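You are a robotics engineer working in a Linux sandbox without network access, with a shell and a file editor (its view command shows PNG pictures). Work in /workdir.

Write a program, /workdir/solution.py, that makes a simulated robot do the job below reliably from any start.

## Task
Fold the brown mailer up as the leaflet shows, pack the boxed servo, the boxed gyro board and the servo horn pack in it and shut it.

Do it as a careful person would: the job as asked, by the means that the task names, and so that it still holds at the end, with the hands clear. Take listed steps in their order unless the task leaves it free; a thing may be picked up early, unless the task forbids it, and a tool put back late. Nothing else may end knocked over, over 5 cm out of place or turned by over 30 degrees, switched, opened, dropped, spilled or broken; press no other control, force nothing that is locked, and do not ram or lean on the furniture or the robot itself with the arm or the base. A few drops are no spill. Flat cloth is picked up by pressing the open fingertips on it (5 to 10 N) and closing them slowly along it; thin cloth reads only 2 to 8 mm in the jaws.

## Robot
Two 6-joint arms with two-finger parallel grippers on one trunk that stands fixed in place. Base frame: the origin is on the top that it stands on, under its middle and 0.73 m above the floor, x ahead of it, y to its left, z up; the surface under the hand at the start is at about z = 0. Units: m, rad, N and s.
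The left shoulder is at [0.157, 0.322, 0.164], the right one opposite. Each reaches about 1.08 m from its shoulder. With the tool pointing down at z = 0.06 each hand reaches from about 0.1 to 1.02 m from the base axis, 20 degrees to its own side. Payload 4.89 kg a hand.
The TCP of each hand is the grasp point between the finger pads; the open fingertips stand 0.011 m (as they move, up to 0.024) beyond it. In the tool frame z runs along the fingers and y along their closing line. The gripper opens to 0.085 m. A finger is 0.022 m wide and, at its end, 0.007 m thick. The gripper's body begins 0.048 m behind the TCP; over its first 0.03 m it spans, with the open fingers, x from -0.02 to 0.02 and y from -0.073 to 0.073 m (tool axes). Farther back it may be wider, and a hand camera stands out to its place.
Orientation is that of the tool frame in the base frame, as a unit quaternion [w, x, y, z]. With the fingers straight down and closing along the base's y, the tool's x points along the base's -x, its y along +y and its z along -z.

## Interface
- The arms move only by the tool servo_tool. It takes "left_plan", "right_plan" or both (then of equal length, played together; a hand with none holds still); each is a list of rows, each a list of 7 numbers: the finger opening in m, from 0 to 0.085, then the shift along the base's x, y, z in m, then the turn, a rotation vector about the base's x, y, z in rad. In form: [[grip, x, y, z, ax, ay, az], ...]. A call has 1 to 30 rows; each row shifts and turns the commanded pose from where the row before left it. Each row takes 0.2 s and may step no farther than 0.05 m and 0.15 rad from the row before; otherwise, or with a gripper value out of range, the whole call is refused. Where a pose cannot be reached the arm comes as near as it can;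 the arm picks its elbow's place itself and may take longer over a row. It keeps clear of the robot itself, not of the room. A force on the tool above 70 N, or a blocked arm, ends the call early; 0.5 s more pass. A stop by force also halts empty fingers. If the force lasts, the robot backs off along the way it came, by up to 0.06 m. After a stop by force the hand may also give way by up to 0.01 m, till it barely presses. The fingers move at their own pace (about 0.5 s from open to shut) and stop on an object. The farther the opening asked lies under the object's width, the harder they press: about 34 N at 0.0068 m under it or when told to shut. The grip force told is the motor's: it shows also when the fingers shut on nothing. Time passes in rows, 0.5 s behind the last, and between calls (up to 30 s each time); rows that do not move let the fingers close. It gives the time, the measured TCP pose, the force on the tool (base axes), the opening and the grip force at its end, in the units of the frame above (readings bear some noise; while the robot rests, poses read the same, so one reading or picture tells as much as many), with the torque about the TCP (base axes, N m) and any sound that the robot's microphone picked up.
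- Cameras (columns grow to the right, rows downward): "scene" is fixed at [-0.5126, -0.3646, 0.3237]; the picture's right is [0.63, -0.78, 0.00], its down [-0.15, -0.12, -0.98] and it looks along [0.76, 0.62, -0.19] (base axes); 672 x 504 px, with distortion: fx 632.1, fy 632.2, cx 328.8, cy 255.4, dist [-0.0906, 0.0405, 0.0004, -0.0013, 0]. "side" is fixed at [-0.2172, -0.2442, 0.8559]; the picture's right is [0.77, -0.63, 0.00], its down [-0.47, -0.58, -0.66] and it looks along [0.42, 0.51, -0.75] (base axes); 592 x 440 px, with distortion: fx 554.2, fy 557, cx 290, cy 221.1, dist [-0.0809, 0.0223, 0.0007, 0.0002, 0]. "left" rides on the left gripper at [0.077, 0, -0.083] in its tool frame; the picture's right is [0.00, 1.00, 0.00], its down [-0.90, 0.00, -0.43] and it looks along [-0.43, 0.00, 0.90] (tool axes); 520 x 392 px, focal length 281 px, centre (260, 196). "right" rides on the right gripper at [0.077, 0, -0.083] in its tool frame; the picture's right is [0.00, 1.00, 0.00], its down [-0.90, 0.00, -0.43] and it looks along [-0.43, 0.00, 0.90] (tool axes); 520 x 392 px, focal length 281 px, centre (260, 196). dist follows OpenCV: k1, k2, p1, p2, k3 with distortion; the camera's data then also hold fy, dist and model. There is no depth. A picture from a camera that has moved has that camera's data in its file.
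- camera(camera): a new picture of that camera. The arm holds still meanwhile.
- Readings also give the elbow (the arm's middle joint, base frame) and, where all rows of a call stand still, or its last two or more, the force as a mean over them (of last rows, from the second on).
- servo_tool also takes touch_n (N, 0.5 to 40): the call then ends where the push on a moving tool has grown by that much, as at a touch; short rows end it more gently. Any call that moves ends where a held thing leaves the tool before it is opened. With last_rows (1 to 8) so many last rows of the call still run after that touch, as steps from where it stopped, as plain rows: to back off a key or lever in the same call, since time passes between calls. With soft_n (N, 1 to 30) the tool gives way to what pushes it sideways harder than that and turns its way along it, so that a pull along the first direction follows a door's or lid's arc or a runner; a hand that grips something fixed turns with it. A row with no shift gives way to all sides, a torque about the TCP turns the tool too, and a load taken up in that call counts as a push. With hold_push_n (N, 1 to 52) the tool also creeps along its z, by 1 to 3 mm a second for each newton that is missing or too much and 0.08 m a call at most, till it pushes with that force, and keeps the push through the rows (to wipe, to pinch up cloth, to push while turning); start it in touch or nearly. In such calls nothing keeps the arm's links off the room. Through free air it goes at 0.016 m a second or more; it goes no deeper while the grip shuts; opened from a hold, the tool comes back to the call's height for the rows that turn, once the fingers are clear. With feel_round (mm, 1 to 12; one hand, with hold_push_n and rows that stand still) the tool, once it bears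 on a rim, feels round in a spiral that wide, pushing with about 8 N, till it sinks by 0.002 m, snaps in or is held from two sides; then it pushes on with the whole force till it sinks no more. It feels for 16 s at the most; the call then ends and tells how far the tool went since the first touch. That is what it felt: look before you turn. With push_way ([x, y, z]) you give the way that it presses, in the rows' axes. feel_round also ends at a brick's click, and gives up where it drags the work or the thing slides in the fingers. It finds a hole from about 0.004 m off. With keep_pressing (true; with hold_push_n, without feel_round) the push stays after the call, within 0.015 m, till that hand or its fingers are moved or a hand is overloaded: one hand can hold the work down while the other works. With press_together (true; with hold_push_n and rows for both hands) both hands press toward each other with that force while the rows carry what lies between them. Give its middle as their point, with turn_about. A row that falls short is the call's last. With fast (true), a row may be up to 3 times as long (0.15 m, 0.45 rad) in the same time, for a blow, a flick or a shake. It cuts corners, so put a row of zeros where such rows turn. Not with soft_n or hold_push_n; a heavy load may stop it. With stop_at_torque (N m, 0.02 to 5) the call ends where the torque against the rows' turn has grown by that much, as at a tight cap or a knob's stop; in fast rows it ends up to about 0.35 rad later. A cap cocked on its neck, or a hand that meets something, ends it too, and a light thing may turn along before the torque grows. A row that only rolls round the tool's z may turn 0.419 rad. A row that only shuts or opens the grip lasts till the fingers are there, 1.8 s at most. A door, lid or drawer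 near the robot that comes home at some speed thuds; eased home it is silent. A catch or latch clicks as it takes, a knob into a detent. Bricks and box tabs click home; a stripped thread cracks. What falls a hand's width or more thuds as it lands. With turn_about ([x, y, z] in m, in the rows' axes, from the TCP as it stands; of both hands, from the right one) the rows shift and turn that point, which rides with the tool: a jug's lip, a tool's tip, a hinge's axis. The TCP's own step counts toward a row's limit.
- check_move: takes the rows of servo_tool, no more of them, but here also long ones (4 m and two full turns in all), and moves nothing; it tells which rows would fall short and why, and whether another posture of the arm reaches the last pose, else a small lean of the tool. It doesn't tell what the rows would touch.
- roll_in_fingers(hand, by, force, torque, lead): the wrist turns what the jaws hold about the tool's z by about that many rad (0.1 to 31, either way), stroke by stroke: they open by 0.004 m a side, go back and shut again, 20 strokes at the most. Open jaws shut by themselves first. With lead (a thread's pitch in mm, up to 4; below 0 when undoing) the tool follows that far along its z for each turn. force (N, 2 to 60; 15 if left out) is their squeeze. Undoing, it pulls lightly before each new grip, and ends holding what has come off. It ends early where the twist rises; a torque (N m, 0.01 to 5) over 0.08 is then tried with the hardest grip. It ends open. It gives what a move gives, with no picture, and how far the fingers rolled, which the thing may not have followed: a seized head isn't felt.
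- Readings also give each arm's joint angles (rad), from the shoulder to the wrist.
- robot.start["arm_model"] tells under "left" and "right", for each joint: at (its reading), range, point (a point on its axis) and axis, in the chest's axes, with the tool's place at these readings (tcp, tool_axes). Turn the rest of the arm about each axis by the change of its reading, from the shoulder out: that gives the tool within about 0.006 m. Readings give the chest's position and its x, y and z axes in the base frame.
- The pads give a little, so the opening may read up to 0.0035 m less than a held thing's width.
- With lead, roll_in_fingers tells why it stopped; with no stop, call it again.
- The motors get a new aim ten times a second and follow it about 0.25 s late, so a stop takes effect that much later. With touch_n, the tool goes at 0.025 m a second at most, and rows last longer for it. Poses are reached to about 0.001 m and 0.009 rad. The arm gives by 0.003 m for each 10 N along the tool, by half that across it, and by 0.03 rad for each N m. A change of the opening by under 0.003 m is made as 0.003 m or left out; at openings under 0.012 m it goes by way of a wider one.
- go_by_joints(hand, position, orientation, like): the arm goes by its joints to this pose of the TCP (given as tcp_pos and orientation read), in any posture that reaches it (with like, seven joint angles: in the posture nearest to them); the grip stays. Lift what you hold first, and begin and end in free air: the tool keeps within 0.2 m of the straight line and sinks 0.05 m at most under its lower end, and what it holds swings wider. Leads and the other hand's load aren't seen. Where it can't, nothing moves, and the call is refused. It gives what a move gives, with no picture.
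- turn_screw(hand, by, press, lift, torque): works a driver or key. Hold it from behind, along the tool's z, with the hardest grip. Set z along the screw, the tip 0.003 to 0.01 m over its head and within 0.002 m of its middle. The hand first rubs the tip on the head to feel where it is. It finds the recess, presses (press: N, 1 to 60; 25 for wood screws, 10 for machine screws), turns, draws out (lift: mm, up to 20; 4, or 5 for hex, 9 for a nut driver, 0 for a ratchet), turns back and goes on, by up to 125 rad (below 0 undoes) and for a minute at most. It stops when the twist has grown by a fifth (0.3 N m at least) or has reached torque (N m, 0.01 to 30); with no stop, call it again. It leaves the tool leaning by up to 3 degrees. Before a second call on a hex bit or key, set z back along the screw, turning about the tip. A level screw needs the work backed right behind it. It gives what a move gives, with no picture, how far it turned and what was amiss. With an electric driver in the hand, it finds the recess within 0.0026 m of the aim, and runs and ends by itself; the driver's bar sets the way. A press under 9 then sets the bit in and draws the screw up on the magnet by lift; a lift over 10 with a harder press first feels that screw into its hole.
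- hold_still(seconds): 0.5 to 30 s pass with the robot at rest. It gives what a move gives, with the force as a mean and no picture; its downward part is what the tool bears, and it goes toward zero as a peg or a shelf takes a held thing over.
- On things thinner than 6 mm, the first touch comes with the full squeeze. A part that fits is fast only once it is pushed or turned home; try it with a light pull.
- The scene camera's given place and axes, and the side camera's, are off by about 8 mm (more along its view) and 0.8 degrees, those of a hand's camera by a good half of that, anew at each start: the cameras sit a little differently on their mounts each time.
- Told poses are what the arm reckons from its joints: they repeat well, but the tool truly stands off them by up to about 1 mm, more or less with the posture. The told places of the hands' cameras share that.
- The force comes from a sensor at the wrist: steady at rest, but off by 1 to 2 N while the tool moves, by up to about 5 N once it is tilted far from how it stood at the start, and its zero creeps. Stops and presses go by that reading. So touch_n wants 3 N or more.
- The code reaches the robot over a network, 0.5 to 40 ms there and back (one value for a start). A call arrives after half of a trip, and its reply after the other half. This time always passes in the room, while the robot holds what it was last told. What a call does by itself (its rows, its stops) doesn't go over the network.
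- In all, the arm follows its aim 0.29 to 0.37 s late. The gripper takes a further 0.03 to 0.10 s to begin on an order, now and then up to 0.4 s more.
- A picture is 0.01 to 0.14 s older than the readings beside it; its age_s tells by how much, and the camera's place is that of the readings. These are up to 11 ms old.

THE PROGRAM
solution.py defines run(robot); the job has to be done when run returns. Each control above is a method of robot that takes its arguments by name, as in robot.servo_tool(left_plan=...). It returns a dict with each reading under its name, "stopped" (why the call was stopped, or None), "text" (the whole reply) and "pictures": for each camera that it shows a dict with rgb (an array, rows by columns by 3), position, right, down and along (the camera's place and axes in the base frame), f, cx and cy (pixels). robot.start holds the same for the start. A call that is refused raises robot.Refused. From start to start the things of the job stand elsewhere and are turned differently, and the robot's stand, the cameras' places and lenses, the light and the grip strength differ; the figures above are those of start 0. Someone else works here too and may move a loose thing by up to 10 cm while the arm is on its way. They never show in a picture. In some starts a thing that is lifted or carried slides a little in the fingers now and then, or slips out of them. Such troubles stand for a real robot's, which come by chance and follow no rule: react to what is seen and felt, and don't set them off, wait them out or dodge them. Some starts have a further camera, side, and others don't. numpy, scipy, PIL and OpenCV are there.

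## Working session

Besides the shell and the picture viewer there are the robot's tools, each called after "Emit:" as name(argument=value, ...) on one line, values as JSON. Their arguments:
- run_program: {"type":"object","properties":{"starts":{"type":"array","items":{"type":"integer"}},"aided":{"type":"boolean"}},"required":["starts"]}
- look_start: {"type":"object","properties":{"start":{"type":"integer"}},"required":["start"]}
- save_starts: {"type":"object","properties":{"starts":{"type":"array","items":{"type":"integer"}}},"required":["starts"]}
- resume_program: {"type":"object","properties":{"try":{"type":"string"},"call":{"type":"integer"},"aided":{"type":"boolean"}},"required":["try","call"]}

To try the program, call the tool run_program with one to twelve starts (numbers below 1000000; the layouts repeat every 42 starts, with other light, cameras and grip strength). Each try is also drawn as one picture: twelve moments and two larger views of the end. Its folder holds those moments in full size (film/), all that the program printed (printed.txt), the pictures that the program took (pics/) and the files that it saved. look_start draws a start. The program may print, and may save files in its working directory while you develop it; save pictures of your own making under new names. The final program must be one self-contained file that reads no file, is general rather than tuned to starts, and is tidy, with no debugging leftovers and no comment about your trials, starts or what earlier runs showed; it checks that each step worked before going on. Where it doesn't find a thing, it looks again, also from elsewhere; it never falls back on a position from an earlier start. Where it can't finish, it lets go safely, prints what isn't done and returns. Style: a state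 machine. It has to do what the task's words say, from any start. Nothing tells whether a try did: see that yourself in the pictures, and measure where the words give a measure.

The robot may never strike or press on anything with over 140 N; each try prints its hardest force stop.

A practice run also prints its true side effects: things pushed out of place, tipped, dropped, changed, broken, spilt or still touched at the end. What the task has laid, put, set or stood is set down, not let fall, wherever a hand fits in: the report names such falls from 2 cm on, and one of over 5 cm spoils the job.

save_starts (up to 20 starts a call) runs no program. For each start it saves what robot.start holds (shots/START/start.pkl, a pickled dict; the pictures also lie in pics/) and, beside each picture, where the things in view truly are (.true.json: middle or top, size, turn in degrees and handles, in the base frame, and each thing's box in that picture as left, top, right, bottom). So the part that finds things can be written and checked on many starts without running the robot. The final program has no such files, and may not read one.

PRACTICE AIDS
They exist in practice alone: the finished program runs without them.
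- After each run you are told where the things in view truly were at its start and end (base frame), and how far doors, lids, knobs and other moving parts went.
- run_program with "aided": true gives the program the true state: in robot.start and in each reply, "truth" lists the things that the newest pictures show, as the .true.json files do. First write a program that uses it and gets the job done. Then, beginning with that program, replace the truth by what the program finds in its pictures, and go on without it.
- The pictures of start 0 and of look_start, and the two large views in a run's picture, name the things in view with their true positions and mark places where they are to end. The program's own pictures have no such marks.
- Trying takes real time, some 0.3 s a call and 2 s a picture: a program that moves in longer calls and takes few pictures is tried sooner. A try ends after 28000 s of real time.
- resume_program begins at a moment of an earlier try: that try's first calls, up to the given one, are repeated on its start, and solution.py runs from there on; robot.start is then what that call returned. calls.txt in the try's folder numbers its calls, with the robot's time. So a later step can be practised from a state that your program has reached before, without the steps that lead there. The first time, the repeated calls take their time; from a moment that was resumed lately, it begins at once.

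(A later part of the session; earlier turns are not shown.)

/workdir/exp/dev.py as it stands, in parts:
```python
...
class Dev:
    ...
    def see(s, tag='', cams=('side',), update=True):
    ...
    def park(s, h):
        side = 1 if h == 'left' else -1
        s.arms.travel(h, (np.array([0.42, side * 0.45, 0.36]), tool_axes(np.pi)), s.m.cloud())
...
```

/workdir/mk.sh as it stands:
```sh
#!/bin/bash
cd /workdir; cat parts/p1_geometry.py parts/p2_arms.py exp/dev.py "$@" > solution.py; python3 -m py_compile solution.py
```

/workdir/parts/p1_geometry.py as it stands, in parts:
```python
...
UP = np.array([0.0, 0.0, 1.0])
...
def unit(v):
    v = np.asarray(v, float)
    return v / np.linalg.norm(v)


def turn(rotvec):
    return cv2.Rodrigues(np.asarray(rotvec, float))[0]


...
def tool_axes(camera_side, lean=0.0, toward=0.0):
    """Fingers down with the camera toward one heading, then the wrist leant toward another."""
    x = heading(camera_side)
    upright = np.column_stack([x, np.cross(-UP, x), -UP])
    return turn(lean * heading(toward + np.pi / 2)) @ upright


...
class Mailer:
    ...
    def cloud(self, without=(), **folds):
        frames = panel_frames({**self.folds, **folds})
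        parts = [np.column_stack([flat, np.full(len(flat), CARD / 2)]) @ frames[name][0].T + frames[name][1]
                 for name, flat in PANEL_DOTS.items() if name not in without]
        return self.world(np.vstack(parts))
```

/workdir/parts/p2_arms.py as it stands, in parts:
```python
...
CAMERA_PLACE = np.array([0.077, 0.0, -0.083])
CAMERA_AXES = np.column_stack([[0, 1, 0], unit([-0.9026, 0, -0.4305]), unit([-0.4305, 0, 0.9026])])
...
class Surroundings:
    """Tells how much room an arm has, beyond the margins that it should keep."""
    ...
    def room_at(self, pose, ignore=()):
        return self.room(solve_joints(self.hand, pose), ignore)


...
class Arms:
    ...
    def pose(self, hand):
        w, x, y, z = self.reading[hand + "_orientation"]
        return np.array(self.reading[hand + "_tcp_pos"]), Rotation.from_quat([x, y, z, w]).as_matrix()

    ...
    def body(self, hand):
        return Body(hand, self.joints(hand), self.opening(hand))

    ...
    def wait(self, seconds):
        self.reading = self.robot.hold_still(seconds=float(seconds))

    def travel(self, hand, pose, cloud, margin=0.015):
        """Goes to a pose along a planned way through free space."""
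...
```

Emit:
resume_program(try="runs/020_start23", call=66, aided=true)

```text
start 23: the program ran to its end; ended at 262 s after 34 calls; force stops 0; side effects: none; picture: runs/021_start23/film.png
truly, at the start (base frame, m): brown mailer middle [0.271, -0.088, 0.002], turned 123.0 degrees; boxed servo middle [0.241, -0.355, 0.01], turned -131.0 degrees; brown mailer inside top [0.267, -0.09, 0.003], turned 123.0 degrees; boxed gyro board middle [0.056, 0.094, 0.009], turned 40.0 degrees; servo horn pack middle [0.261, 0.208, 0.009], turned -30.0 degrees; brown mailer front wall middle [0.344, -0.04, 0.002], turned to 0.0 degrees (shut 90.0, open 0.0); brown mailer left front ear middle [0.406, -0.137, 0.002], turned to -0.0 degrees (shut 90.0, open 0.0); brown mailer right front ear middle [0.28, 0.055, 0.002], turned to -0.0 degrees (shut 90.0, open 0.0); brown mailer left inner wall middle [0.377, -0.251, 0.002], turned to 0.0 degrees (shut 90.0, open 0.0); brown mailer left wall top middle [0.358, -0.222, 0.002], turned to 0.0 degrees (shut 90.0, open 0.0)
truly, at the end (base frame, m): brown mailer middle [0.219, 0.0, 0.002], turned 90.0 degrees; boxed servo middle [0.241, -0.355, 0.01], turned -131.0 degrees; brown mailer inside top [0.215, 0.0, 0.003], turned 90.0 degrees; servo horn pack middle [0.296, 0.219, 0.009], turned 6.0 degrees; brown mailer front wall middle [0.279, 0.0, 0.033], turned to 83.6 degrees (shut 90.0, open 0.0); brown mailer lid middle [0.129, 0.0, 0.115], turned to 0.4 degrees (shut 90.0, open 0.0); brown mailer right front ear middle [0.279, 0.115, 0.031], turned to -1.0 degrees (shut 90.0, open 0.0); brown mailer left front ear middle [0.279, -0.115, 0.031], turned to -1.0 degrees (shut 90.0, open 0.0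); brown mailer back wall middle [0.153, 0.0, 0.032], turned to 73.2 degrees (shut 90.0, open 0.0); brown mailer tuck flap middle [0.106, 0.0, 0.194], turned to 1.4 degrees (shut 90.0, open 0.0); brown mailer left lid wing middle [0.128, -0.105, 0.115], turned to 0.1 degrees (shut 90.0, open 0.0); brown mailer right outer wall middle [0.219, 0.125, 0.002], turned to 0.0 degrees (shut 90.0, open 0.0); brown mailer left outer wall middle [0.219, -0.125, 0.002], turned to 0.2 degrees (shut 90.0, open 0.0); brown mailer right back ear middle [0.153, 0.115, 0.03], turned to -1.2 degrees (shut 90.0, open 0.0); brown mailer left back ear middle [0.153, -0.115, 0.03], turned to -1.2 degrees (shut 90.0, open 0.0); brown mailer right wall top middle [0.219, 0.159, 0.002], turned to 0.2 degrees (shut 90.0, open 0.0)
truly, parts that move: brown mailer front wall turns from 90 (shut) to 0 (open) degrees: 0 at the start, 0 to 89.9 on the way, 83.6 at the end; brown mailer left front ear turns from 90 (shut) to 0 (open) degrees: -0 at the start, -1.1 to -0 on the way, -1 at the end; brown mailer right front ear turns from 90 (shut) to 0 (open) degrees: -0 at the start, -1.1 to -0 on the way, -1 at the end; brown mailer left inner wall turns from 90 (shut) to 0 (open) degrees: 0 at the start, 0 to 0 on the way, -0 at the end; brown mailer left wall top turns from 90 (shut) to 0 (open) degrees: 0 at the start, 0 to 0 on the way, -0 at the end; brown mailer right outer wall turns from 90 (shut) to 0 (open) degrees: 0.1 at the start, -1.2 to 0.1 on the way, 0 at the end; brown mailer left outer wall turns from 90 (shut) to 0 (open) degrees: 0.1 at the start, 0 to 0.2 on the way, 0.2 at the end; brown mailer back wall turns from 90 (shut) to 0 (open) degrees: 0.1 at the start, -0.1 to 137.5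 on the way, 73.2 at the end
SEE  ([0.302, 0.14, 0.002], 180.0) 0 {'front': 83.5, 'flap': 1.5, 'back': 57.1, 'right front ear': -1.1, 'left front ear': -1.1, 'lid': 1.0}
  hold l tip [148.2 -19.6   7.9] F [ 1.1 -8.4 34.4] Fo [ 0.1  0.9 -1. ] w 0.0 t 187.8 
  near r tip [ 70.3 100.7  22.3] F [ 0.6  2.  -2.1] Fo [ 0.7 -7.6 34.1] w 0.0 t 197.1 
  90 r tip [69.4 67.7 42.3] F [-0.   3.9 -3.3] Fo [ 1.  -7.8 34.5] w 0.0 t 199.6 
SEE 90 ([0.302, 0.14, 0.002], 180.0) 0 {'right top': 1.9, 'right outer': -1.2, 'right front ear': -1.0, 'back': 86.5, 'lid': 1.0, 'flap': 1.4, 'front': 83.5}
  143 r tip [70.1 27.5 31.9] F [-0.8  7.6  4.3] Fo [ 0.9 -7.6 34. ] w 0.0 t 204.1 
SEE 143 ([0.302, 0.14, 0.002], 180.0) 0 {'right top': 1.4, 'right back ear': -2.0, 'back': 136.3, 'lid': 1.0, 'front': 83.5, 'flap': 1.4, 'left back ear': -1.5, 'right front ear': -1.0}
  held r tip [69.9 27.2 31.5] F [-1.3  6.   3.2] Fo [ 0.6 -6.8 34. ] w 0.0 t 224.7 
SEE back done ([0.301, 0.14, 0.002], -180.0) 0 {'right back ear': -1.2, 'back': 79.1, 'right front ear': -1.0, 'flap': 1.4, 'left back ear': -1.2}
  pinch l tip [  0.1 -56.7  32.1] F [0.  0.1 1. ] Fo [ 0.2  0.5 -0.7] w 0.0029 t 253.4 
SEE carried ([0.219, 0.0, 0.002], 90.0) 0 {'front': 83.6, 'right front ear': -1.0, 'left front ear': -1.0, 'back': 73.2, 'flap': 1.4, 'right back ear': -1.2}
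SEE  ([0.219, 0.0, 0.002], 90.0) 0 {'front': 83.6, 'right front ear': -1.0, 'left front ear': -1.0, 'back': 73.2, 'flap': 1.4, 'right back ear': -1.2}
```

View /workdir/runs/021_start23/film.png

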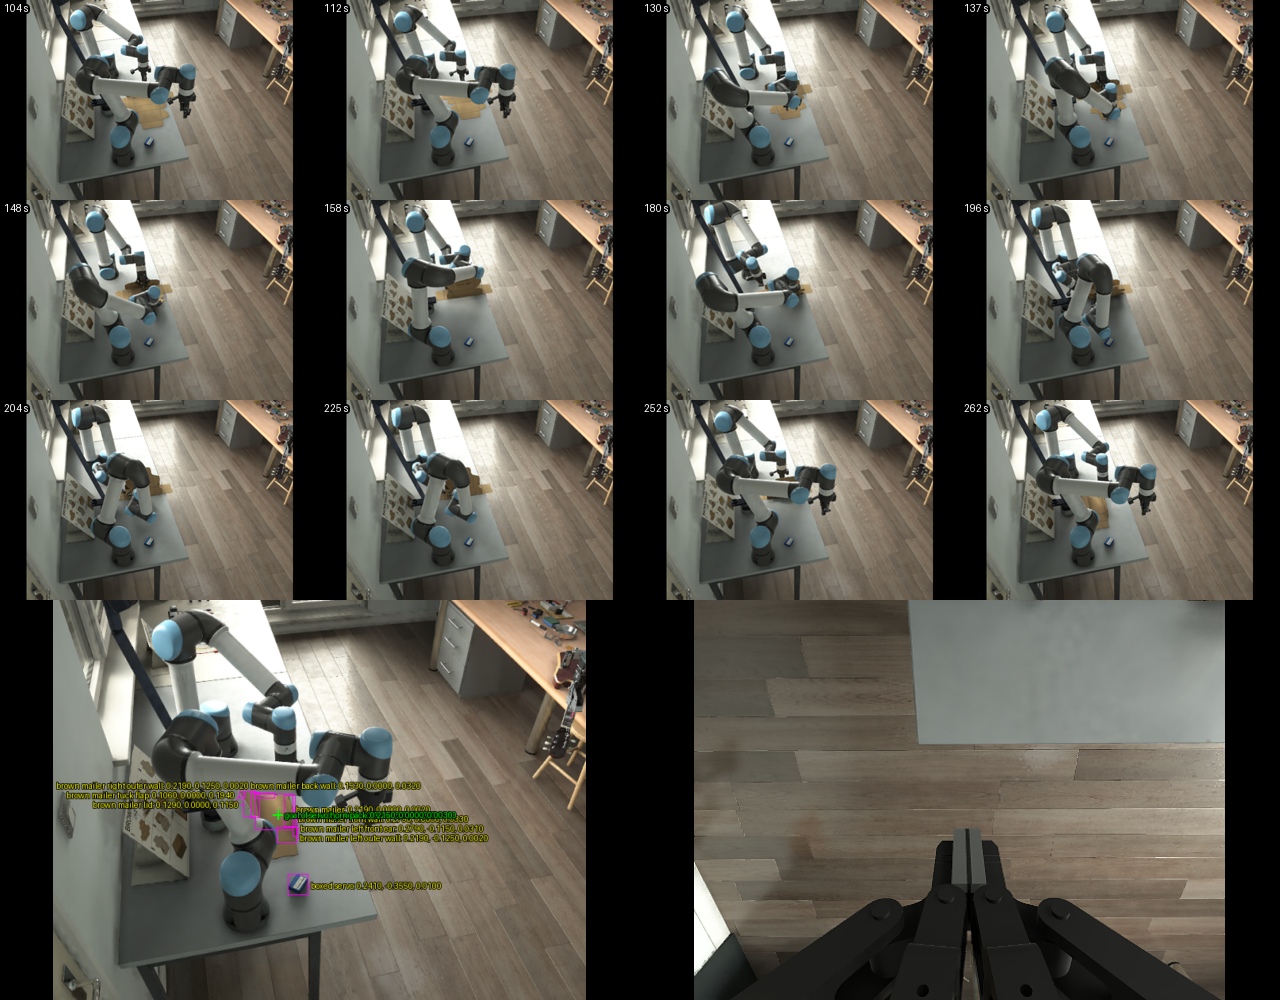

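```bash
cd /workdir; tail -14 runs/021_start23/calls.txt; ls runs/021_start23/film runs/021_start23/pics
```

```text
87 231.2 s camera
88 231.2 s camera
89 238.0 s servo_tool
90 240.5 s servo_tool
91 242.0 s servo_tool
92 249.0 s servo_tool
93 250.5 s servo_tool
94 252.0 s servo_tool
95 253.4 s servo_tool
96 258.7 s servo_tool
97 260.2 s servo_tool
98 261.7 s servo_tool
99 261.7 s camera
100 261.7 s camera
runs/021_start23/film:
00_104s.png
01_112s.png
02_130s.png
03_137s.png
04_148s.png
05_158s.png
06_180s.png
07_196s.png
08_204s.png
09_225s.png
10_252s.png
11_262s.png

runs/021_start23/pics:
088_right.json
088_right.png
089_left.json
089_left.png
090_side.json
090_side.png
103_side.json
103_side.png
105_side.json
105_side.png
106_scene.json
106_scene.png
112_side.json
112_side.png
113_left.json
113_left.png
126_left.json
126_left.png
127_side.json
127_side.png
```

```bash
cd /workdir; cat > exp/f9.py <<'EOF'
def run(robot):
    d = Dev(robot); d.see(cams=('left', 'side'))
    for k in range(3):
        d.arms.wait(0.5); d.see(cams=('side',))
    for k in range(3):
        d.arms.wait(10); d.see(cams=('side',))
EOF
./mk.sh exp/f9.py
```

```text
(no output)
```

Emit:
resume_program(try="runs/021_start23", call=88, aided=true)

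```text
start 23: the program ran to its end; ended at 266 s after 14 calls; force stops 0; side effects: none; picture: runs/022_start23/film.png
truly, at the start (base frame, m): brown mailer middle [0.271, -0.088, 0.002], turned 123.0 degrees; boxed servo middle [0.241, -0.355, 0.01], turned -131.0 degrees; brown mailer inside top [0.267, -0.09, 0.003], turned 123.0 degrees; boxed gyro board middle [0.056, 0.094, 0.009], turned 40.0 degrees; servo horn pack middle [0.261, 0.208, 0.009], turned -30.0 degrees; brown mailer front wall middle [0.344, -0.04, 0.002], turned to 0.0 degrees (shut 90.0, open 0.0); brown mailer left front ear middle [0.406, -0.137, 0.002], turned to -0.0 degrees (shut 90.0, open 0.0); brown mailer right front ear middle [0.28, 0.055, 0.002], turned to -0.0 degrees (shut 90.0, open 0.0); brown mailer left inner wall middle [0.377, -0.251, 0.002], turned to 0.0 degrees (shut 90.0, open 0.0); brown mailer left wall top middle [0.358, -0.222, 0.002], turned to 0.0 degrees (shut 90.0, open 0.0)
truly, at the end (base frame, m): brown mailer middle [0.301, 0.14, 0.002], turned -180.0 degrees; boxed servo middle [0.241, -0.355, 0.01], turned -131.0 degrees; brown mailer inside top [0.301, 0.136, 0.003], turned -180.0 degrees; boxed gyro board middle [0.04, 0.084, 0.009], turned 23.0 degrees; servo horn pack middle [0.258, 0.224, 0.009], turned -16.0 degrees; brown mailer right lid wing middle [0.196, 0.062, 0.118], turned to 0.1 degrees (shut 90.0, open 0.0); brown mailer right back ear middle [0.186, 0.077, 0.031], turned to -1.2 degrees (shut 90.0, open 0.0); brown mailer right inner wall middle [0.107, 0.14, 0.002], turned to -0.0 degrees (shut 90.0, open 0.0); brown mailer back wall middle [0.301, 0.078, 0.033], turned to 79.1 degrees (shut 90.0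, open 0.0); brown mailer lid middle [0.301, 0.062, 0.118], turned to 0.9 degrees (shut 90.0, open 0.0); brown mailer right wall top middle [0.141, 0.14, 0.002], turned to 0.2 degrees (shut 90.0, open 0.0); brown mailer right outer wall middle [0.176, 0.14, 0.002], turned to -0.0 degrees (shut 90.0, open 0.0); brown mailer right front ear middle [0.186, 0.2, 0.031], turned to -1.0 degrees (shut 90.0, open 0.0); brown mailer tuck flap middle [0.301, 0.049, 0.199], turned to 1.4 degrees (shut 90.0, open 0.0); brown mailer left lid wing middle [0.406, 0.063, 0.118], turned to 0.1 degrees (shut 90.0, open 0.0); brown mailer left back ear middle [0.416, 0.078, 0.031], turned to -1.2 degrees (shut 90.0, open 0.0)
truly, parts that move: brown mailer front wall turns from 90 (shut) to 0 (open) degrees: 0 at the start, 0 to 83.5 on the way, 83.4 at the end; brown mailer left front ear turns from 90 (shut) to 0 (open) degrees: -0 at the start, -1.1 to -0 on the way, -1.1 at the end; brown mailer right front ear turns from 90 (shut) to 0 (open) degrees: -0 at the start, -1.1 to -0 on the way, -1 at the end; brown mailer left inner wall turns from 90 (shut) to 0 (open) degrees: 0 at the start, 0 to 0 on the way, 0 at the end; brown mailer left wall top turns from 90 (shut) to 0 (open) degrees: 0 at the start, 0 to 0 on the way, 0 at the end; brown mailer tuck flap turns from 90 (shut) to 0 (open) degrees: 1.5 at the start, 1.4 to 1.5 on the way, 1.4 at the end; brown mailer back wall turns from 90 (shut) to 0 (open) degrees: 57.1 at the start, 56.9 to 137.5 on the way, 79.1 at the end; brown mailer right outer wall turns from 90 (shut) to 0 (open) degrees: 0 at the start, -1.2 to 0 on the way, -0 at the end
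SEE  ([0.301, 0.14, 0.002], -180.0) 0 {'right back ear': -1.2, 'back': 79.1, 'right front ear': -1.0, 'flap': 1.4, 'left back ear': -1.2, 'front': 83.4}
SEE  ([0.301, 0.14, 0.002], -180.0) 0 {'right back ear': -1.2, 'back': 79.1, 'right front ear': -1.0, 'flap': 1.4, 'left back ear': -1.2}
SEE  ([0.301, 0.14, 0.002], -180.0) 0 {'right back ear': -1.2, 'back': 79.1, 'right front ear': -1.0, 'flap': 1.4, 'left back ear': -1.2}
SEE  ([0.301, 0.14, 0.002], -180.0) 0 {'right back ear': -1.2, 'back': 79.1, 'right front ear': -1.0, 'flap': 1.4, 'left back ear': -1.2}
SEE  ([0.301, 0.14, 0.002], -180.0) 0 {'right back ear': -1.2, 'back': 79.1, 'right front ear': -1.0, 'flap': 1.4, 'left back ear': -1.2}
SEE  ([0.301, 0.14, 0.002], -180.0) 0 {'right back ear': -1.2, 'back': 79.1, 'right front ear': -1.0, 'flap': 1.4, 'left back ear': -1.2}
SEE  ([0.301, 0.14, 0.002], -180.0) 0 {'right back ear': -1.2, 'back': 79.1, 'right front ear': -1.0, 'flap': 1.4, 'left back ear': -1.2}
```

```bash
cd /workdir; cat > exp/f9.py <<'EOF'
def run(robot):
    d = Dev(robot); d.see(cams=('left', 'side')); a = d.arms
    print(a.pose('left'), a.pose('right'))
    d.park('right')
    R = tool_axes(-np.pi/2)
    a.travel('left', (np.array([0.5, 0.2, 0.35]), tool_axes(np.pi)), d.m.cloud(), 0.03)
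    for eye, tgt in (((0.45, -0.02, 0.40), (0.45, 0.2, 0.42)),):
        al = unit(np.subtract(tgt, eye)); r = unit(np.cross(al, UP)); C = np.column_stack([r, np.cross(al, r), al])
        for C2 in (C, C @ np.diag([-1, -1, 1]), C @ turn([0, 0, np.pi / 2]), C @ turn([0, 0, -np.pi / 2])):
            Rr = C2 @ CAMERA_AXES.T; pose = (np.array(eye) - Rr @ CAMERA_PLACE, Rr)
            if Surroundings('right', 0, a.body('left')).room_at(pose) > 0:
                a.travel('right', pose, d.m.cloud(), 0.03); pic = robot.camera(camera='right')['pictures']['right']
                img = cv2.resize(pic['rgb'][:, :, ::-1], None, fx=2, fy=2); cv2.imwrite('hand0.png', img)
                for b in a.body('left').hand:
                    v = b[:3] - pic['position']; z = v @ pic['along']
                    cv2.circle(img, (int(2 * (pic['cx'] + pic['f'] * (v @ pic['right']) / z)), int(2 * (pic['cy'] + pic['f'] * (v @ pic['down']) / z))), int(2 * pic['f'] * b[3] / z), (0, 255, 0), 1)
                cv2.imwrite('hand1.png', img); break
EOF
./mk.sh exp/f9.py
```

```text
(no output)
```

Emit:
resume_program(try="runs/021_start23", call=92, aided=true)

```text
start 23: the program ran to its end; ended at 261 s after 6 calls; force stops 0; side effects: none; picture: runs/023_start23/film.png
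truly, at the start (base frame, m): brown mailer middle [0.271, -0.088, 0.002], turned 123.0 degrees; boxed servo middle [0.241, -0.355, 0.01], turned -131.0 degrees; brown mailer inside top [0.267, -0.09, 0.003], turned 123.0 degrees; boxed gyro board middle [0.056, 0.094, 0.009], turned 40.0 degrees; servo horn pack middle [0.261, 0.208, 0.009], turned -30.0 degrees; brown mailer front wall middle [0.344, -0.04, 0.002], turned to 0.0 degrees (shut 90.0, open 0.0); brown mailer left front ear middle [0.406, -0.137, 0.002], turned to -0.0 degrees (shut 90.0, open 0.0); brown mailer right front ear middle [0.28, 0.055, 0.002], turned to -0.0 degrees (shut 90.0, open 0.0); brown mailer left inner wall middle [0.377, -0.251, 0.002], turned to 0.0 degrees (shut 90.0, open 0.0); brown mailer left wall top middle [0.358, -0.222, 0.002], turned to 0.0 degrees (shut 90.0, open 0.0)
truly, at the end (base frame, m): brown mailer middle [0.301, 0.14, 0.002], turned -180.0 degrees; boxed servo middle [0.241, -0.355, 0.01], turned -131.0 degrees; brown mailer inside top [0.301, 0.136, 0.003], turned -180.0 degrees; boxed gyro board middle [0.04, 0.084, 0.009], turned 23.0 degrees; servo horn pack middle [0.258, 0.224, 0.009], turned -16.0 degrees; brown mailer left lid wing middle [0.406, 0.063, 0.118], turned to 0.1 degrees (shut 90.0, open 0.0); brown mailer tuck flap middle [0.301, 0.049, 0.199], turned to 1.4 degrees (shut 90.0, open 0.0); brown mailer left front ear middle [0.416, 0.201, 0.031], turned to -1.0 degrees (shut 90.0, open 0.0); brown mailer lid middle [0.301, 0.062, 0.118], turned to 0.9 degrees (shut 90.0, open 0.0); brown mailer left back ear middle [0.416, 0.078, 0.031], turned to -1.2 degrees (shut 90.0, open 0.0); brown mailer left inner wall middle [0.495,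 0.141, 0.002], turned to -0.0 degrees (shut 90.0, open 0.0); brown mailer left wall top middle [0.461, 0.141, 0.002], turned to -0.0 degrees (shut 90.0, open 0.0); brown mailer left outer wall middle [0.426, 0.141, 0.002], turned to 0.0 degrees (shut 90.0, open 0.0); brown mailer front wall middle [0.301, 0.2, 0.033], turned to 83.4 degrees (shut 90.0, open 0.0); brown mailer back wall middle [0.301, 0.078, 0.033], turned to 79.1 degrees (shut 90.0, open 0.0); brown mailer right lid wing middle [0.196, 0.062, 0.118], turned to 0.1 degrees (shut 90.0, open 0.0)
truly, parts that move: brown mailer front wall turns from 90 (shut) to 0 (open) degrees: 0 at the start, 0 to 83.4 on the way, 83.4 at the end; brown mailer left front ear turns from 90 (shut) to 0 (open) degrees: -0 at the start, -1 to -0 on the way, -1 at the end; brown mailer right front ear turns from 90 (shut) to 0 (open) degrees: -0 at the start, -1 to -0 on the way, -1 at the end; brown mailer left inner wall turns from 90 (shut) to 0 (open) degrees: 0 at the start, 0 to 0 on the way, -0 at the end; brown mailer left wall top turns from 90 (shut) to 0 (open) degrees: 0 at the start, 0 to 0 on the way, -0 at the end; brown mailer right lid wing turns from 90 (shut) to 0 (open) degrees: 0.1 at the start, 0.1 to 0.1 on the way, 0.1 at the end; brown mailer right back ear turns from 90 (shut) to 0 (open) degrees: -1.2 at the start, -1.2 to -1.2 on the way, -1.2 at the end; brown mailer right inner wall turns from 90 (shut) to 0 (open) degrees: -0 at the start, -0 to -0 on the way, -0 at the end
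SEE  ([0.301, 0.14, 0.002], -180.0) 0 {'flap': 1.4, 'front': 83.4, 'right front ear': -1.0, 'back': 79.1, 'right back ear': -1.2, 'left front ear': -1.0}
(array([0.2637, 0.1648, 0.1581]), array([[-0.99198192, -0.11704603,  0.04766661],
       [-0.1184257 ,  0.99258977, -0.02721949],
       [-0.04412745, -0.0326462 , -0.99849236]])) (array([ 0.4207, -0.4505,  0.3608]), array([[-0.999998  , -0.000004  ,  0.00199999],
       [ 0.000004  ,  0.999992  ,  0.00399998],
       [-0.00199999,  0.00399998, -0.99999   ]]))
```

```bash
cd /workdir; ls; cat mk.sh; cat parts/p1_geometry.py; ls runs | tail -5; ls runs/023_start23
```

```text
__pycache__
common.py
exp
mk.sh
parts
pics
runs
shots
solution.py
start0
v
#!/bin/bash
cd /workdir; cat parts/p1_geometry.py parts/p2_arms.py exp/dev.py "$@" > solution.py; python3 -m py_compile solution.py
"""Fold a mailer, pack three boxed parts in it and shut it, with two arms.

Lengths are in metres in the base frame. Places on the mailer are in millimetres in its own
frame: X to its right, Y toward the lid, Z up, from the middle of its base.
"""
from functools import lru_cache

import cv2
import numpy as np
from scipy.optimize import least_squares
from scipy.spatial import cKDTree
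from scipy.spatial.distance import cdist
from scipy.spatial.transform import Rotation

MM = 0.001
DEG = np.pi / 180
UP = np.array([0.0, 0.0, 1.0])
HANDS = ("left", "right")


class Trouble(Exception):
    """A step did not work."""


# ---------------------------------------------------------------- geometry

def unit(v):
    v = np.asarray(v, float)
    return v / np.linalg.norm(v)


def turn(rotvec):
    return cv2.Rodrigues(np.asarray(rotvec, float))[0]


def turn_between(first, second):
    return Rotation.from_matrix(second @ first.T).as_rotvec()


def wrap(angle):
    return (angle + np.pi) % (2 * np.pi) - np.pi


def heading(angle):
    return np.array([np.cos(angle), np.sin(angle), 0.0])


def other(hand):
    return "left" if hand == "right" else "right"


def tool_axes(camera_side, lean=0.0, toward=0.0):
    """Fingers down with the camera toward one heading, then the wrist leant toward another."""
    x = heading(camera_side)
    upright = np.column_stack([x, np.cross(-UP, x), -UP])
    return turn(lean * heading(toward + np.pi / 2)) @ upright


def dots(a, b, step):
    count = max(2, int(np.ceil(np.linalg.norm(np.subtract(b, a)) / step)) + 1)
    return np.linspace(a, b, count)


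def fill_outline(outline, step):
    """Points along the rim of a polygon and on a grid within it."""
    outline = np.asarray(outline, np.float32)
    rim = [dots(a, b, step)[:-1] for a, b in zip(outline, np.roll(outline, -1, 0))]
    low, high = outline.min(0), outline.max(0)
    grid = [(x, y) for x in np.arange(low[0], high[0], step) for y in np.arange(low[1], high[1], step)
            if cv2.pointPolygonTest(outline, (float(x), float(y)), True) > step / 2]
    return np.vstack(rim + [np.reshape(grid, (-1, 2))])


# ---------------------------------------------------------------- the mailer

CARD = 3.0
WALL_Y = 56.5
EAR_X = 90.0
SIDE_X = 93.2
LID_Y = 119.6
WING_X = 82.0
FLAP_Y = 229.1
FRONT_EDGE = -118.5
FLAP_EDGE = 285.0
SIDE_EDGE = 222.0


def mirrored(half):
    return half + [(-x, y) for x, y in reversed(half)]


def panel_table():
    """Each panel's parent, a point of its crease, the way it extends and its flat outline."""
    table = {
        "base": (None, (0, 0), (0, 0), mirrored([(SIDE_X, -WALL_Y), (SIDE_X, WALL_Y)])),
        "front": ("base", (0, -WALL_Y), (0, -1),
                  mirrored([(3, -109), (8, -112.5), (10, FRONT_EDGE), (EAR_X, FRONT_EDGE), (EAR_X, -WALL_Y)])),
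        "back": ("base", (0, WALL_Y), (0, 1), mirrored([(EAR_X, WALL_Y), (EAR_X, LID_Y)])),
        "lid": ("back", (0, LID_Y), (0, 1), mirrored([(WING_X, LID_Y), (WING_X, FLAP_Y)])),
        "flap": ("lid", (0, FLAP_Y), (0, 1),
                 mirrored([(77, FLAP_Y), (77, 265), (75, 274), (68, 282), (57, FLAP_EDGE)])),
    }
    ear = [(EAR_X, 59), (137, 59), (140, 62), (140, 102), (117, 115), (EAR_X, 117)]
    wing = [(WING_X, 120.5), (100, 126), (113, 136), (125, 150), (135, 166), (135, 203), (WING_X, 222)]
    for side, s in (("left", -1), ("right", 1)):
        for name, parent, crease, outline in (
                ("front ear", "front", EAR_X, [(x, -y) for x, y in ear]),
                ("back ear", "back", EAR_X, ear),
                ("wing", "lid", WING_X, wing),
                ("outer", "base", SIDE_X, [(SIDE_X, -57.5), (156.3, -57.5), (156.3, 57.5), (SIDE_X, 57.5)]),
                ("top", side + " outer", 156.3, [(156.3, -53.5), (163.1, -53.5), (163.1, 53.5), (156.3, 53.5)]),
                ("inner", side + " top", 163.1, [(163.1, -53.5), (SIDE_EDGE, -51), (SIDE_EDGE, 51), (163.1, 53.5)])):
            table[f"{side} {name}"] = (parent, (s * crease, 0), (s, 0), [(s * x, y) for x, y in outline])
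    return table


PANELS = panel_table()
PANEL_DOTS = {name: fill_outline(panel[3], 10.0) for name, panel in PANELS.items()}
SIDES = {"left": -1, "right": 1}


def panel_frames(folds):
    """For fold angles in degrees, the turn and shift that take each panel from flat to its place."""
    frames = {}
    for name, (parent, crease, way, _) in PANELS.items():
        if parent is None:
            frames[name] = (np.eye(3), np.zeros(3))
            continue
        pivot = np.array([*crease, CARD / 2])
        fold = turn(np.array([way[1], -way[0], 0.0]) * folds.get(name, 0.0) * DEG)
        axes, shift = frames[parent]
        frames[name] = (axes @ fold, axes @ (pivot - fold @ pivot) + shift)
    return frames


def on_panel(folds, name, flat_point):
    axes, shift = panel_frames(folds)[name]
    return axes @ np.asarray(flat_point, float) + shift


class Mailer:
    """Where the mailer lies and how far each crease is folded."""

    def __init__(self, centre, yaw, folds=None):
        self.centre = np.array([centre[0], centre[1], 0.0])
        self.yaw = float(yaw)
        self.folds = dict(folds or {})

    @property
    def axes(self):
        return turn(self.yaw * UP)

    def world(self, points):
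        return self.centre + np.asarray(points, float) @ self.axes.T * MM

    def local(self, points):
        return (np.asarray(points, float) - self.centre) @ self.axes / MM

    def tool(self, camera_side, lean=0.0, toward=0.0):
        """Tool axes from headings and a lean in degrees, in the mailer's frame."""
        return tool_axes(self.yaw + camera_side * DEG, lean * DEG, self.yaw + toward * DEG)

    def cloud(self, without=(), **folds):
        frames = panel_frames({**self.folds, **folds})
        parts = [np.column_stack([flat, np.full(len(flat), CARD / 2)]) @ frames[name][0].T + frames[name][1]
                 for name, flat in PANEL_DOTS.items() if name not in without]
        return self.world(np.vstack(parts))
019_start23
020_start23
021_start23
022_start23
023_start23
calls.txt
film
film.png
hand0.png
hand1.png
pics
printed.txt
solution.py
```

```bash
cd /workdir; cat parts/p2_arms.py
```

```text
# ---------------------------------------------------------------- the arms' build

SHOULDER = np.array([0.06, -0.42, 0.164])
MIRROR = np.diag([1.0, -1.0, 1.0])
UPPER_ARM, FOREARM, WRIST_SIDE, WRIST_LINK, TOOL_LENGTH = 0.425, 0.392, 0.134, 0.1, 0.242
JOINT_LOW = np.array([-2.9, -1.55, 0.2, -1.05, 0.3, -2.98])
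JOINT_HIGH = np.array([2.9, 1.85, 2.8, 4.65, 2.84, 2.98])
CAMERA_PLACE = np.array([0.077, 0.0, -0.083])
CAMERA_AXES = np.column_stack([[0, 1, 0], unit([-0.9026, 0, -0.4305]), unit([-0.4305, 0, 0.9026])])
WIDE_OPEN = 0.085


def foot_of(hand):
    return SHOULDER * [1, -1 if hand == "left" else 1, 0]


def tip_length(opening):
    """How far the fingertips stand beyond the TCP."""
    return np.sqrt(0.0575 ** 2 - (opening / 2 - 0.0057) ** 2) - 0.033


def tip_pose(tip, axes, opening=0.0):
    """The TCP pose that puts the middle between the fingertips at tip."""
    return np.asarray(tip) - axes[:, 2] * tip_length(opening), axes


def solve_joints(hand, pose):
    """Joint angles for a TCP pose with the elbow up, or None."""
    place, axes = pose
    if hand == "left":
        place, axes = MIRROR @ place, MIRROR @ axes @ MIRROR
    z = axes[:, 2]
    wrist = place - TOOL_LENGTH * z - SHOULDER
    reach = np.hypot(wrist[0], wrist[1])
    if reach < WRIST_SIDE + 0.03:
        return None
    pan = wrap(np.arctan2(wrist[1], wrist[0]) - np.arcsin(WRIST_SIDE / reach))
    ahead, aside = heading(pan), heading(pan + np.pi / 2)
    bend = np.arccos(np.clip(z @ aside, -0.999, 0.999))
    link = np.cross(z, aside) / np.sin(bend)
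    end = wrist - WRIST_LINK * link
    out, high = end @ ahead, end[2]
    cosine = (out ** 2 + high ** 2 - UPPER_ARM ** 2 - FOREARM ** 2) / (2 * UPPER_ARM * FOREARM)
    if abs(cosine) > 1:
        return None
    elbow = np.arccos(cosine)
    lift = np.arctan2(out, high) - np.arctan2(FOREARM * np.sin(elbow), UPPER_ARM + FOREARM * cosine)
    pitch = (lift + elbow - np.arctan2(-link[2], link @ ahead) + 1.335) % (2 * np.pi) - 1.335
    roll = np.arctan2(np.cross(axes[:, 0], link) @ z, -link @ axes[:, 0])
    joints = np.array([pan, lift, elbow, pitch, bend, roll])
    return joints if np.all((joints > JOINT_LOW) & (joints < JOINT_HIGH)) else None


def skeleton(hand, joints):
    """The TCP pose, and the rows shoulder, sideways axis, elbow, forearm's end, wrist centre."""
    pan, lift, elbow, pitch, bend, roll = joints
    ahead, aside = heading(pan), heading(pan + np.pi / 2)

    def raised(angle):
        return np.sin(angle) * ahead + np.cos(angle) * UP

    middle = SHOULDER + UPPER_ARM * raised(lift)
    end = middle + FOREARM * raised(lift + elbow)
    link = raised(lift + elbow - pitch + np.pi / 2)
    across = raised(lift + elbow - pitch + np.pi)
    wrist = end + WRIST_SIDE * aside + WRIST_LINK * link
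    z = np.cos(bend) * aside + np.sin(bend) * across
    normal = np.sin(bend) * aside - np.cos(bend) * across
    x = -np.cos(roll) * link + np.sin(roll) * normal
    y = np.sin(roll) * link + np.cos(roll) * normal
    place, axes = wrist + TOOL_LENGTH * z, np.column_stack([x, y, z])
    bones = np.array([SHOULDER, aside, middle, end, wrist])
    if hand == "left":
        return (MIRROR @ place, MIRROR @ axes @ MIRROR), bones @ MIRROR
    return (place, axes), bones


def balls(a, b, radius, step):
    centres = dots(a, b, step)
    return np.column_stack([centres, np.full(len(centres), radius)])


@lru_cache(maxsize=None)
def hand_balls(opening_mm):
    """The gripper and its camera as balls (x, y, z, radius) in the tool frame."""
    half, tip = opening_mm * MM / 2, tip_length(opening_mm * MM)
    swing = 0.699 - np.arcsin((half - 0.0057) / 0.0575)
    crank = (0.0306 + 0.0317 * np.cos(swing - 0.119), -0.0835 + 0.0317 * np.sin(swing - 0.119))
    knuckle = (half + 0.0255, tip - 0.051)
    parts = [balls((0, 0, -0.138), (0, 0, -0.102), 0.0385, 0.018), [[0.082, 0, -0.094, 0.025], [0.05, 0, -0.12, 0.02]]]
    for x, a, b, radius in (
            (0.007, (half + 0.0035, tip - 0.004), (half + 0.0035, tip - 0.036), 0.004),
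            (0.006, (half + 0.006, tip - 0.036), knuckle, 0.007),
            (0.006, knuckle, crank, 0.007),
            (0.006, crank, (0.0306, -0.0835), 0.008),
            (0.012, (0.0132, -0.0775), (half + 0.0065, tip - 0.0445), 0.0075)):
        parts += [balls((u * x, v * a[0], a[1]), (u * x, v * b[0], b[1]), radius, 0.011)
                  for u in (-1, 1) for v in (-1, 1)]
    return np.vstack(parts)


def place_hand(pose, opening):
    shape = hand_balls(round(opening / MM))
    return np.column_stack([pose[0] + shape[:, :3] @ pose[1].T, shape[:, 3]])


def spread(a, b, radius, count):
    share = np.linspace(0, 1, count)[:, None]
    return np.hstack([a + share * (b - a), np.full((count, 1), radius)])


class Body:
    """One arm in one posture, as groups of balls."""

    def __init__(self, hand, joints, opening):
        pose, (shoulder, aside, middle, end, wrist) = skeleton(hand, joints)
        z = pose[1][:, 2]
        self.upper = np.vstack([spread(shoulder - 0.1 * UP, shoulder + 0.02 * UP, 0.061, 5),
                                spread(shoulder + 0.038 * aside, shoulder + 0.158 * aside, 0.061, 5),
                                spread(shoulder + 0.138 * aside, middle + 0.138 * aside, 0.052, 14)])
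        self.fore = np.vstack([spread(middle + 0.027 * aside, middle + 0.147 * aside, 0.056, 5),
                               spread(middle + 0.007 * aside, end + 0.007 * aside, 0.041, 14)])
        self.wrist = np.vstack([spread(end - 0.013 * aside, end + WRIST_SIDE * aside, 0.041, 7),
                                spread(end + WRIST_SIDE * aside, wrist, 0.041, 5),
                                spread(wrist - 0.02 * z, wrist + 0.1 * z, 0.041, 6)])
        self.hand = place_hand(pose, opening)
        self.links = np.vstack([self.fore, self.wrist])


def gap(a, b):
    return (cdist(a[:, :3], b[:, :3]) - a[:, 3:] - b[:, 3]).min()


POLE = np.vstack([balls((0, 0, 0.01), (0, 0, 0.065), 0.056, 0.02), balls((0, 0, 0.1), (-0.167, 0, 0.8), 0.028, 0.02)])
ROOM_LOW, ROOM_HIGH = np.array([-0.33, -0.92]), np.array([0.67, 0.8])


class Surroundings:
    """Tells how much room an arm has, beyond the margins that it should keep."""

    def __init__(self, hand, opening, neighbour=None, cloud=None, margin=0.012):
        self.hand, self.opening, self.neighbour, self.margin = hand, opening, neighbour, margin
        self.tree = cKDTree(cloud) if cloud is not None and len(cloud) else None

    def gaps(self, joints):
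        body = Body(self.hand, joints, self.opening)
        moving = np.vstack([body.links, body.hand])
        whole = np.vstack([body.upper, moving])
        found = {
            "itself": min(gap(np.vstack([body.wrist, body.hand]), body.upper) - 0.04, gap(body.hand, body.fore) - 0.02),
            "pole": gap(moving, POLE) - 0.008,
            "table": (body.links[:, 2] - body.links[:, 3]).min() - 0.02,
            "room": min((whole[:, :2] - whole[:, 3:] - ROOM_LOW).min(), (ROOM_HIGH - whole[:, :2] - whole[:, 3:]).min()),
            "low": (body.hand[:, 2] - body.hand[:, 3]).min() - self.margin,
        }
        if self.neighbour is not None:
            near = self.neighbour
            found["arm"] = min(gap(whole, near.upper) - 0.04, gap(body.upper, np.vstack([near.links, near.hand])) - 0.04,
                               gap(moving, near.links) - 0.025, gap(body.links, near.hand) - 0.025)
            found["hand"] = gap(body.hand, near.hand) - 0.008
        if self.tree is not None:
            found["things"] = (self.tree.query(whole[:, :3], distance_upper_bound=0.15)[0] - whole[:, 3]).min() - self.margin
        return found

    def room(self, joints, ignore=()):
        if joints is None:
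            return -1.0
        return min(value for name, value in self.gaps(joints).items() if name not in ignore)

    def room_at(self, pose, ignore=()):
        return self.room(solve_joints(self.hand, pose), ignore)


JOINT_WEIGHT = np.array([0.7, 0.7, 0.55, 0.3, 0.28, 0.1])


def joint_distance(a, b):
    return np.linalg.norm((b - a) * JOINT_WEIGHT, axis=-1)


def joint_line(a, b, step):
    return np.linspace(a, b, int(joint_distance(a, b) / step) + 2)


def plan_path(space, start, goal, rounds=1500):
    """Postures that lead from start to goal through free space (two trees grown together), or None."""
    rng = np.random.default_rng(1)
    allowed = {name: min(0.0, value - 0.001, space.gaps(goal)[name] - 0.001) for name, value in space.gaps(start).items()}

    def clear(joints):
        return all(value >= allowed[name] for name, value in space.gaps(joints).items())

    def free(a, b):
        return all(clear(joints) for joints in rng.permutation(joint_line(a, b, 0.012)[1:]))

    def grow(tree, aim, far):
        nearest = int(np.argmin(joint_distance(np.array([node for node, _ in tree]), aim)))
        node = tree[nearest][0]
        share = min(1.0, far / max(joint_distance(node, aim), 1e-6))
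        new = node + share * (aim - node)
        if not free(node, new):
            return None
        tree.append((new, nearest))
        return new

    def branch(tree):
        nodes, index = [], len(tree) - 1
        while index is not None:
            node, index = tree[index]
            nodes.append(node)
        return nodes

    if free(start, goal):
        return [start, goal]
    slack = np.array([0.4, 0.6, 0.6, 0.6, 0.5, 0.6])
    low = np.maximum(np.minimum(start, goal) - slack, JOINT_LOW)
    high = np.minimum(np.maximum(start, goal) + slack, JOINT_HIGH)
    trees = [[(start, None)], [(goal, None)]]
    for count in range(rounds):
        new = grow(trees[count % 2], rng.uniform(low, high), 0.15)
        if new is not None and grow(trees[1 - count % 2], new, np.inf) is not None:
            path = branch(trees[0])[::-1] + branch(trees[1])[1:]
            break
    else:
        return None
    path = [path[0]] + [joints for a, b in zip(path, path[1:]) for joints in joint_line(a, b, 0.06)[1:]]
    short = [start]
    while len(path) > 1:
        skip = next(k for k in range(len(path) - 1, 0, -1) if k == 1 or free(path[0], path[k]))
        path = path[skip:]
        short.append(path[0])
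    return short


# ---------------------------------------------------------------- driving the arms

class Arms:
    """Moves the hands and keeps the newest readings."""

    def __init__(self, robot):
        self.robot = robot
        self.reading = robot.start
        self.grip = {hand: WIDE_OPEN for hand in HANDS}

    def pose(self, hand):
        w, x, y, z = self.reading[hand + "_orientation"]
        return np.array(self.reading[hand + "_tcp_pos"]), Rotation.from_quat([x, y, z, w]).as_matrix()

    def opening(self, hand):
        return float(np.clip(self.reading[hand + "_opening"], 0.0, WIDE_OPEN))

    def tip(self, hand):
        place, axes = self.pose(hand)
        return place + axes[:, 2] * tip_length(self.opening(hand))

    def force(self, hand):
        return np.array(self.reading[hand + "_wrist_force"])

    def joints(self, hand):
        return np.delete(self.reading[hand + "_joint angles"], 2)

    def body(self, hand):
        return Body(hand, self.joints(hand), self.opening(hand))

    def play(self, hand, rows, **options):
        """Runs rows of (opening, shift, turn); tells whether they ran without a stop."""
        plan = [[float(opening), *map(float, shift), *map(float, rotvec)] for opening, shift, rotvec in rows]
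        for first in range(0, len(plan), 30):
            self.reading = self.robot.servo_tool(**{hand + "_plan": plan[first:first + 30]}, **options)
            if self.reading["stopped"]:
                return False
        return True

    def follow(self, hand, poses, step=0.02, openings=None, **options):
        """Goes through the poses in straight rows of at most this step."""
        rows, (place, axes) = [], self.pose(hand)
        for index, pose in enumerate(poses):
            if openings is not None:
                self.grip[hand] = openings[index]
            shift, rotvec = pose[0] - place, turn_between(axes, pose[1])
            count = int(max(np.linalg.norm(shift) / step, np.linalg.norm(rotvec) / min(0.14, 12 * step))) + 1
            rows += [(self.grip[hand], shift / count, rotvec / count)] * count
            place, axes = pose
        return self.play(hand, rows, **options)

    def shift(self, hand, by, step=0.02, **options):
        place, axes = self.pose(hand)
        return self.follow(hand, [(place + by, axes)], step, **options)

    def stand(self, hand, rows=2, **options):
        return self.play(hand, [(self.grip[hand], np.zeros(3), np.zeros(3))] * rows, **options)

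    def set_grip(self, hand, opening, rows=2):
        if abs(opening - self.grip[hand]) > 1e-4:
            self.grip[hand] = opening
            self.stand(hand, rows)

    def miss(self, hand, pose):
        place, axes = self.pose(hand)
        return np.linalg.norm(place - pose[0]) + 0.1 * np.linalg.norm(turn_between(axes, pose[1]))

    def wait(self, seconds):
        self.reading = self.robot.hold_still(seconds=float(seconds))

    def travel(self, hand, pose, cloud, margin=0.015):
        """Goes to a pose along a planned way through free space."""
        goal = solve_joints(hand, pose)
        space = Surroundings(hand, self.opening(hand), self.body(other(hand)), cloud, margin)
        for _ in range(3):
            path = None if goal is None else plan_path(space, self.joints(hand), goal)
            if path is None:
                raise Trouble(f"no free way for the {hand} hand")
            poses = []
            for a, b in zip(path, path[1:]):
                poses += [skeleton(hand, joints)[0] for joints in joint_line(a, b, 0.03)[1:]]
                poses.append(poses[-1])
            self.follow(hand, poses[:-1], 0.045)
            if self.miss(hand, pose) < 0.006:
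                return
        raise Trouble(f"the {hand} hand did not get to its place")
```

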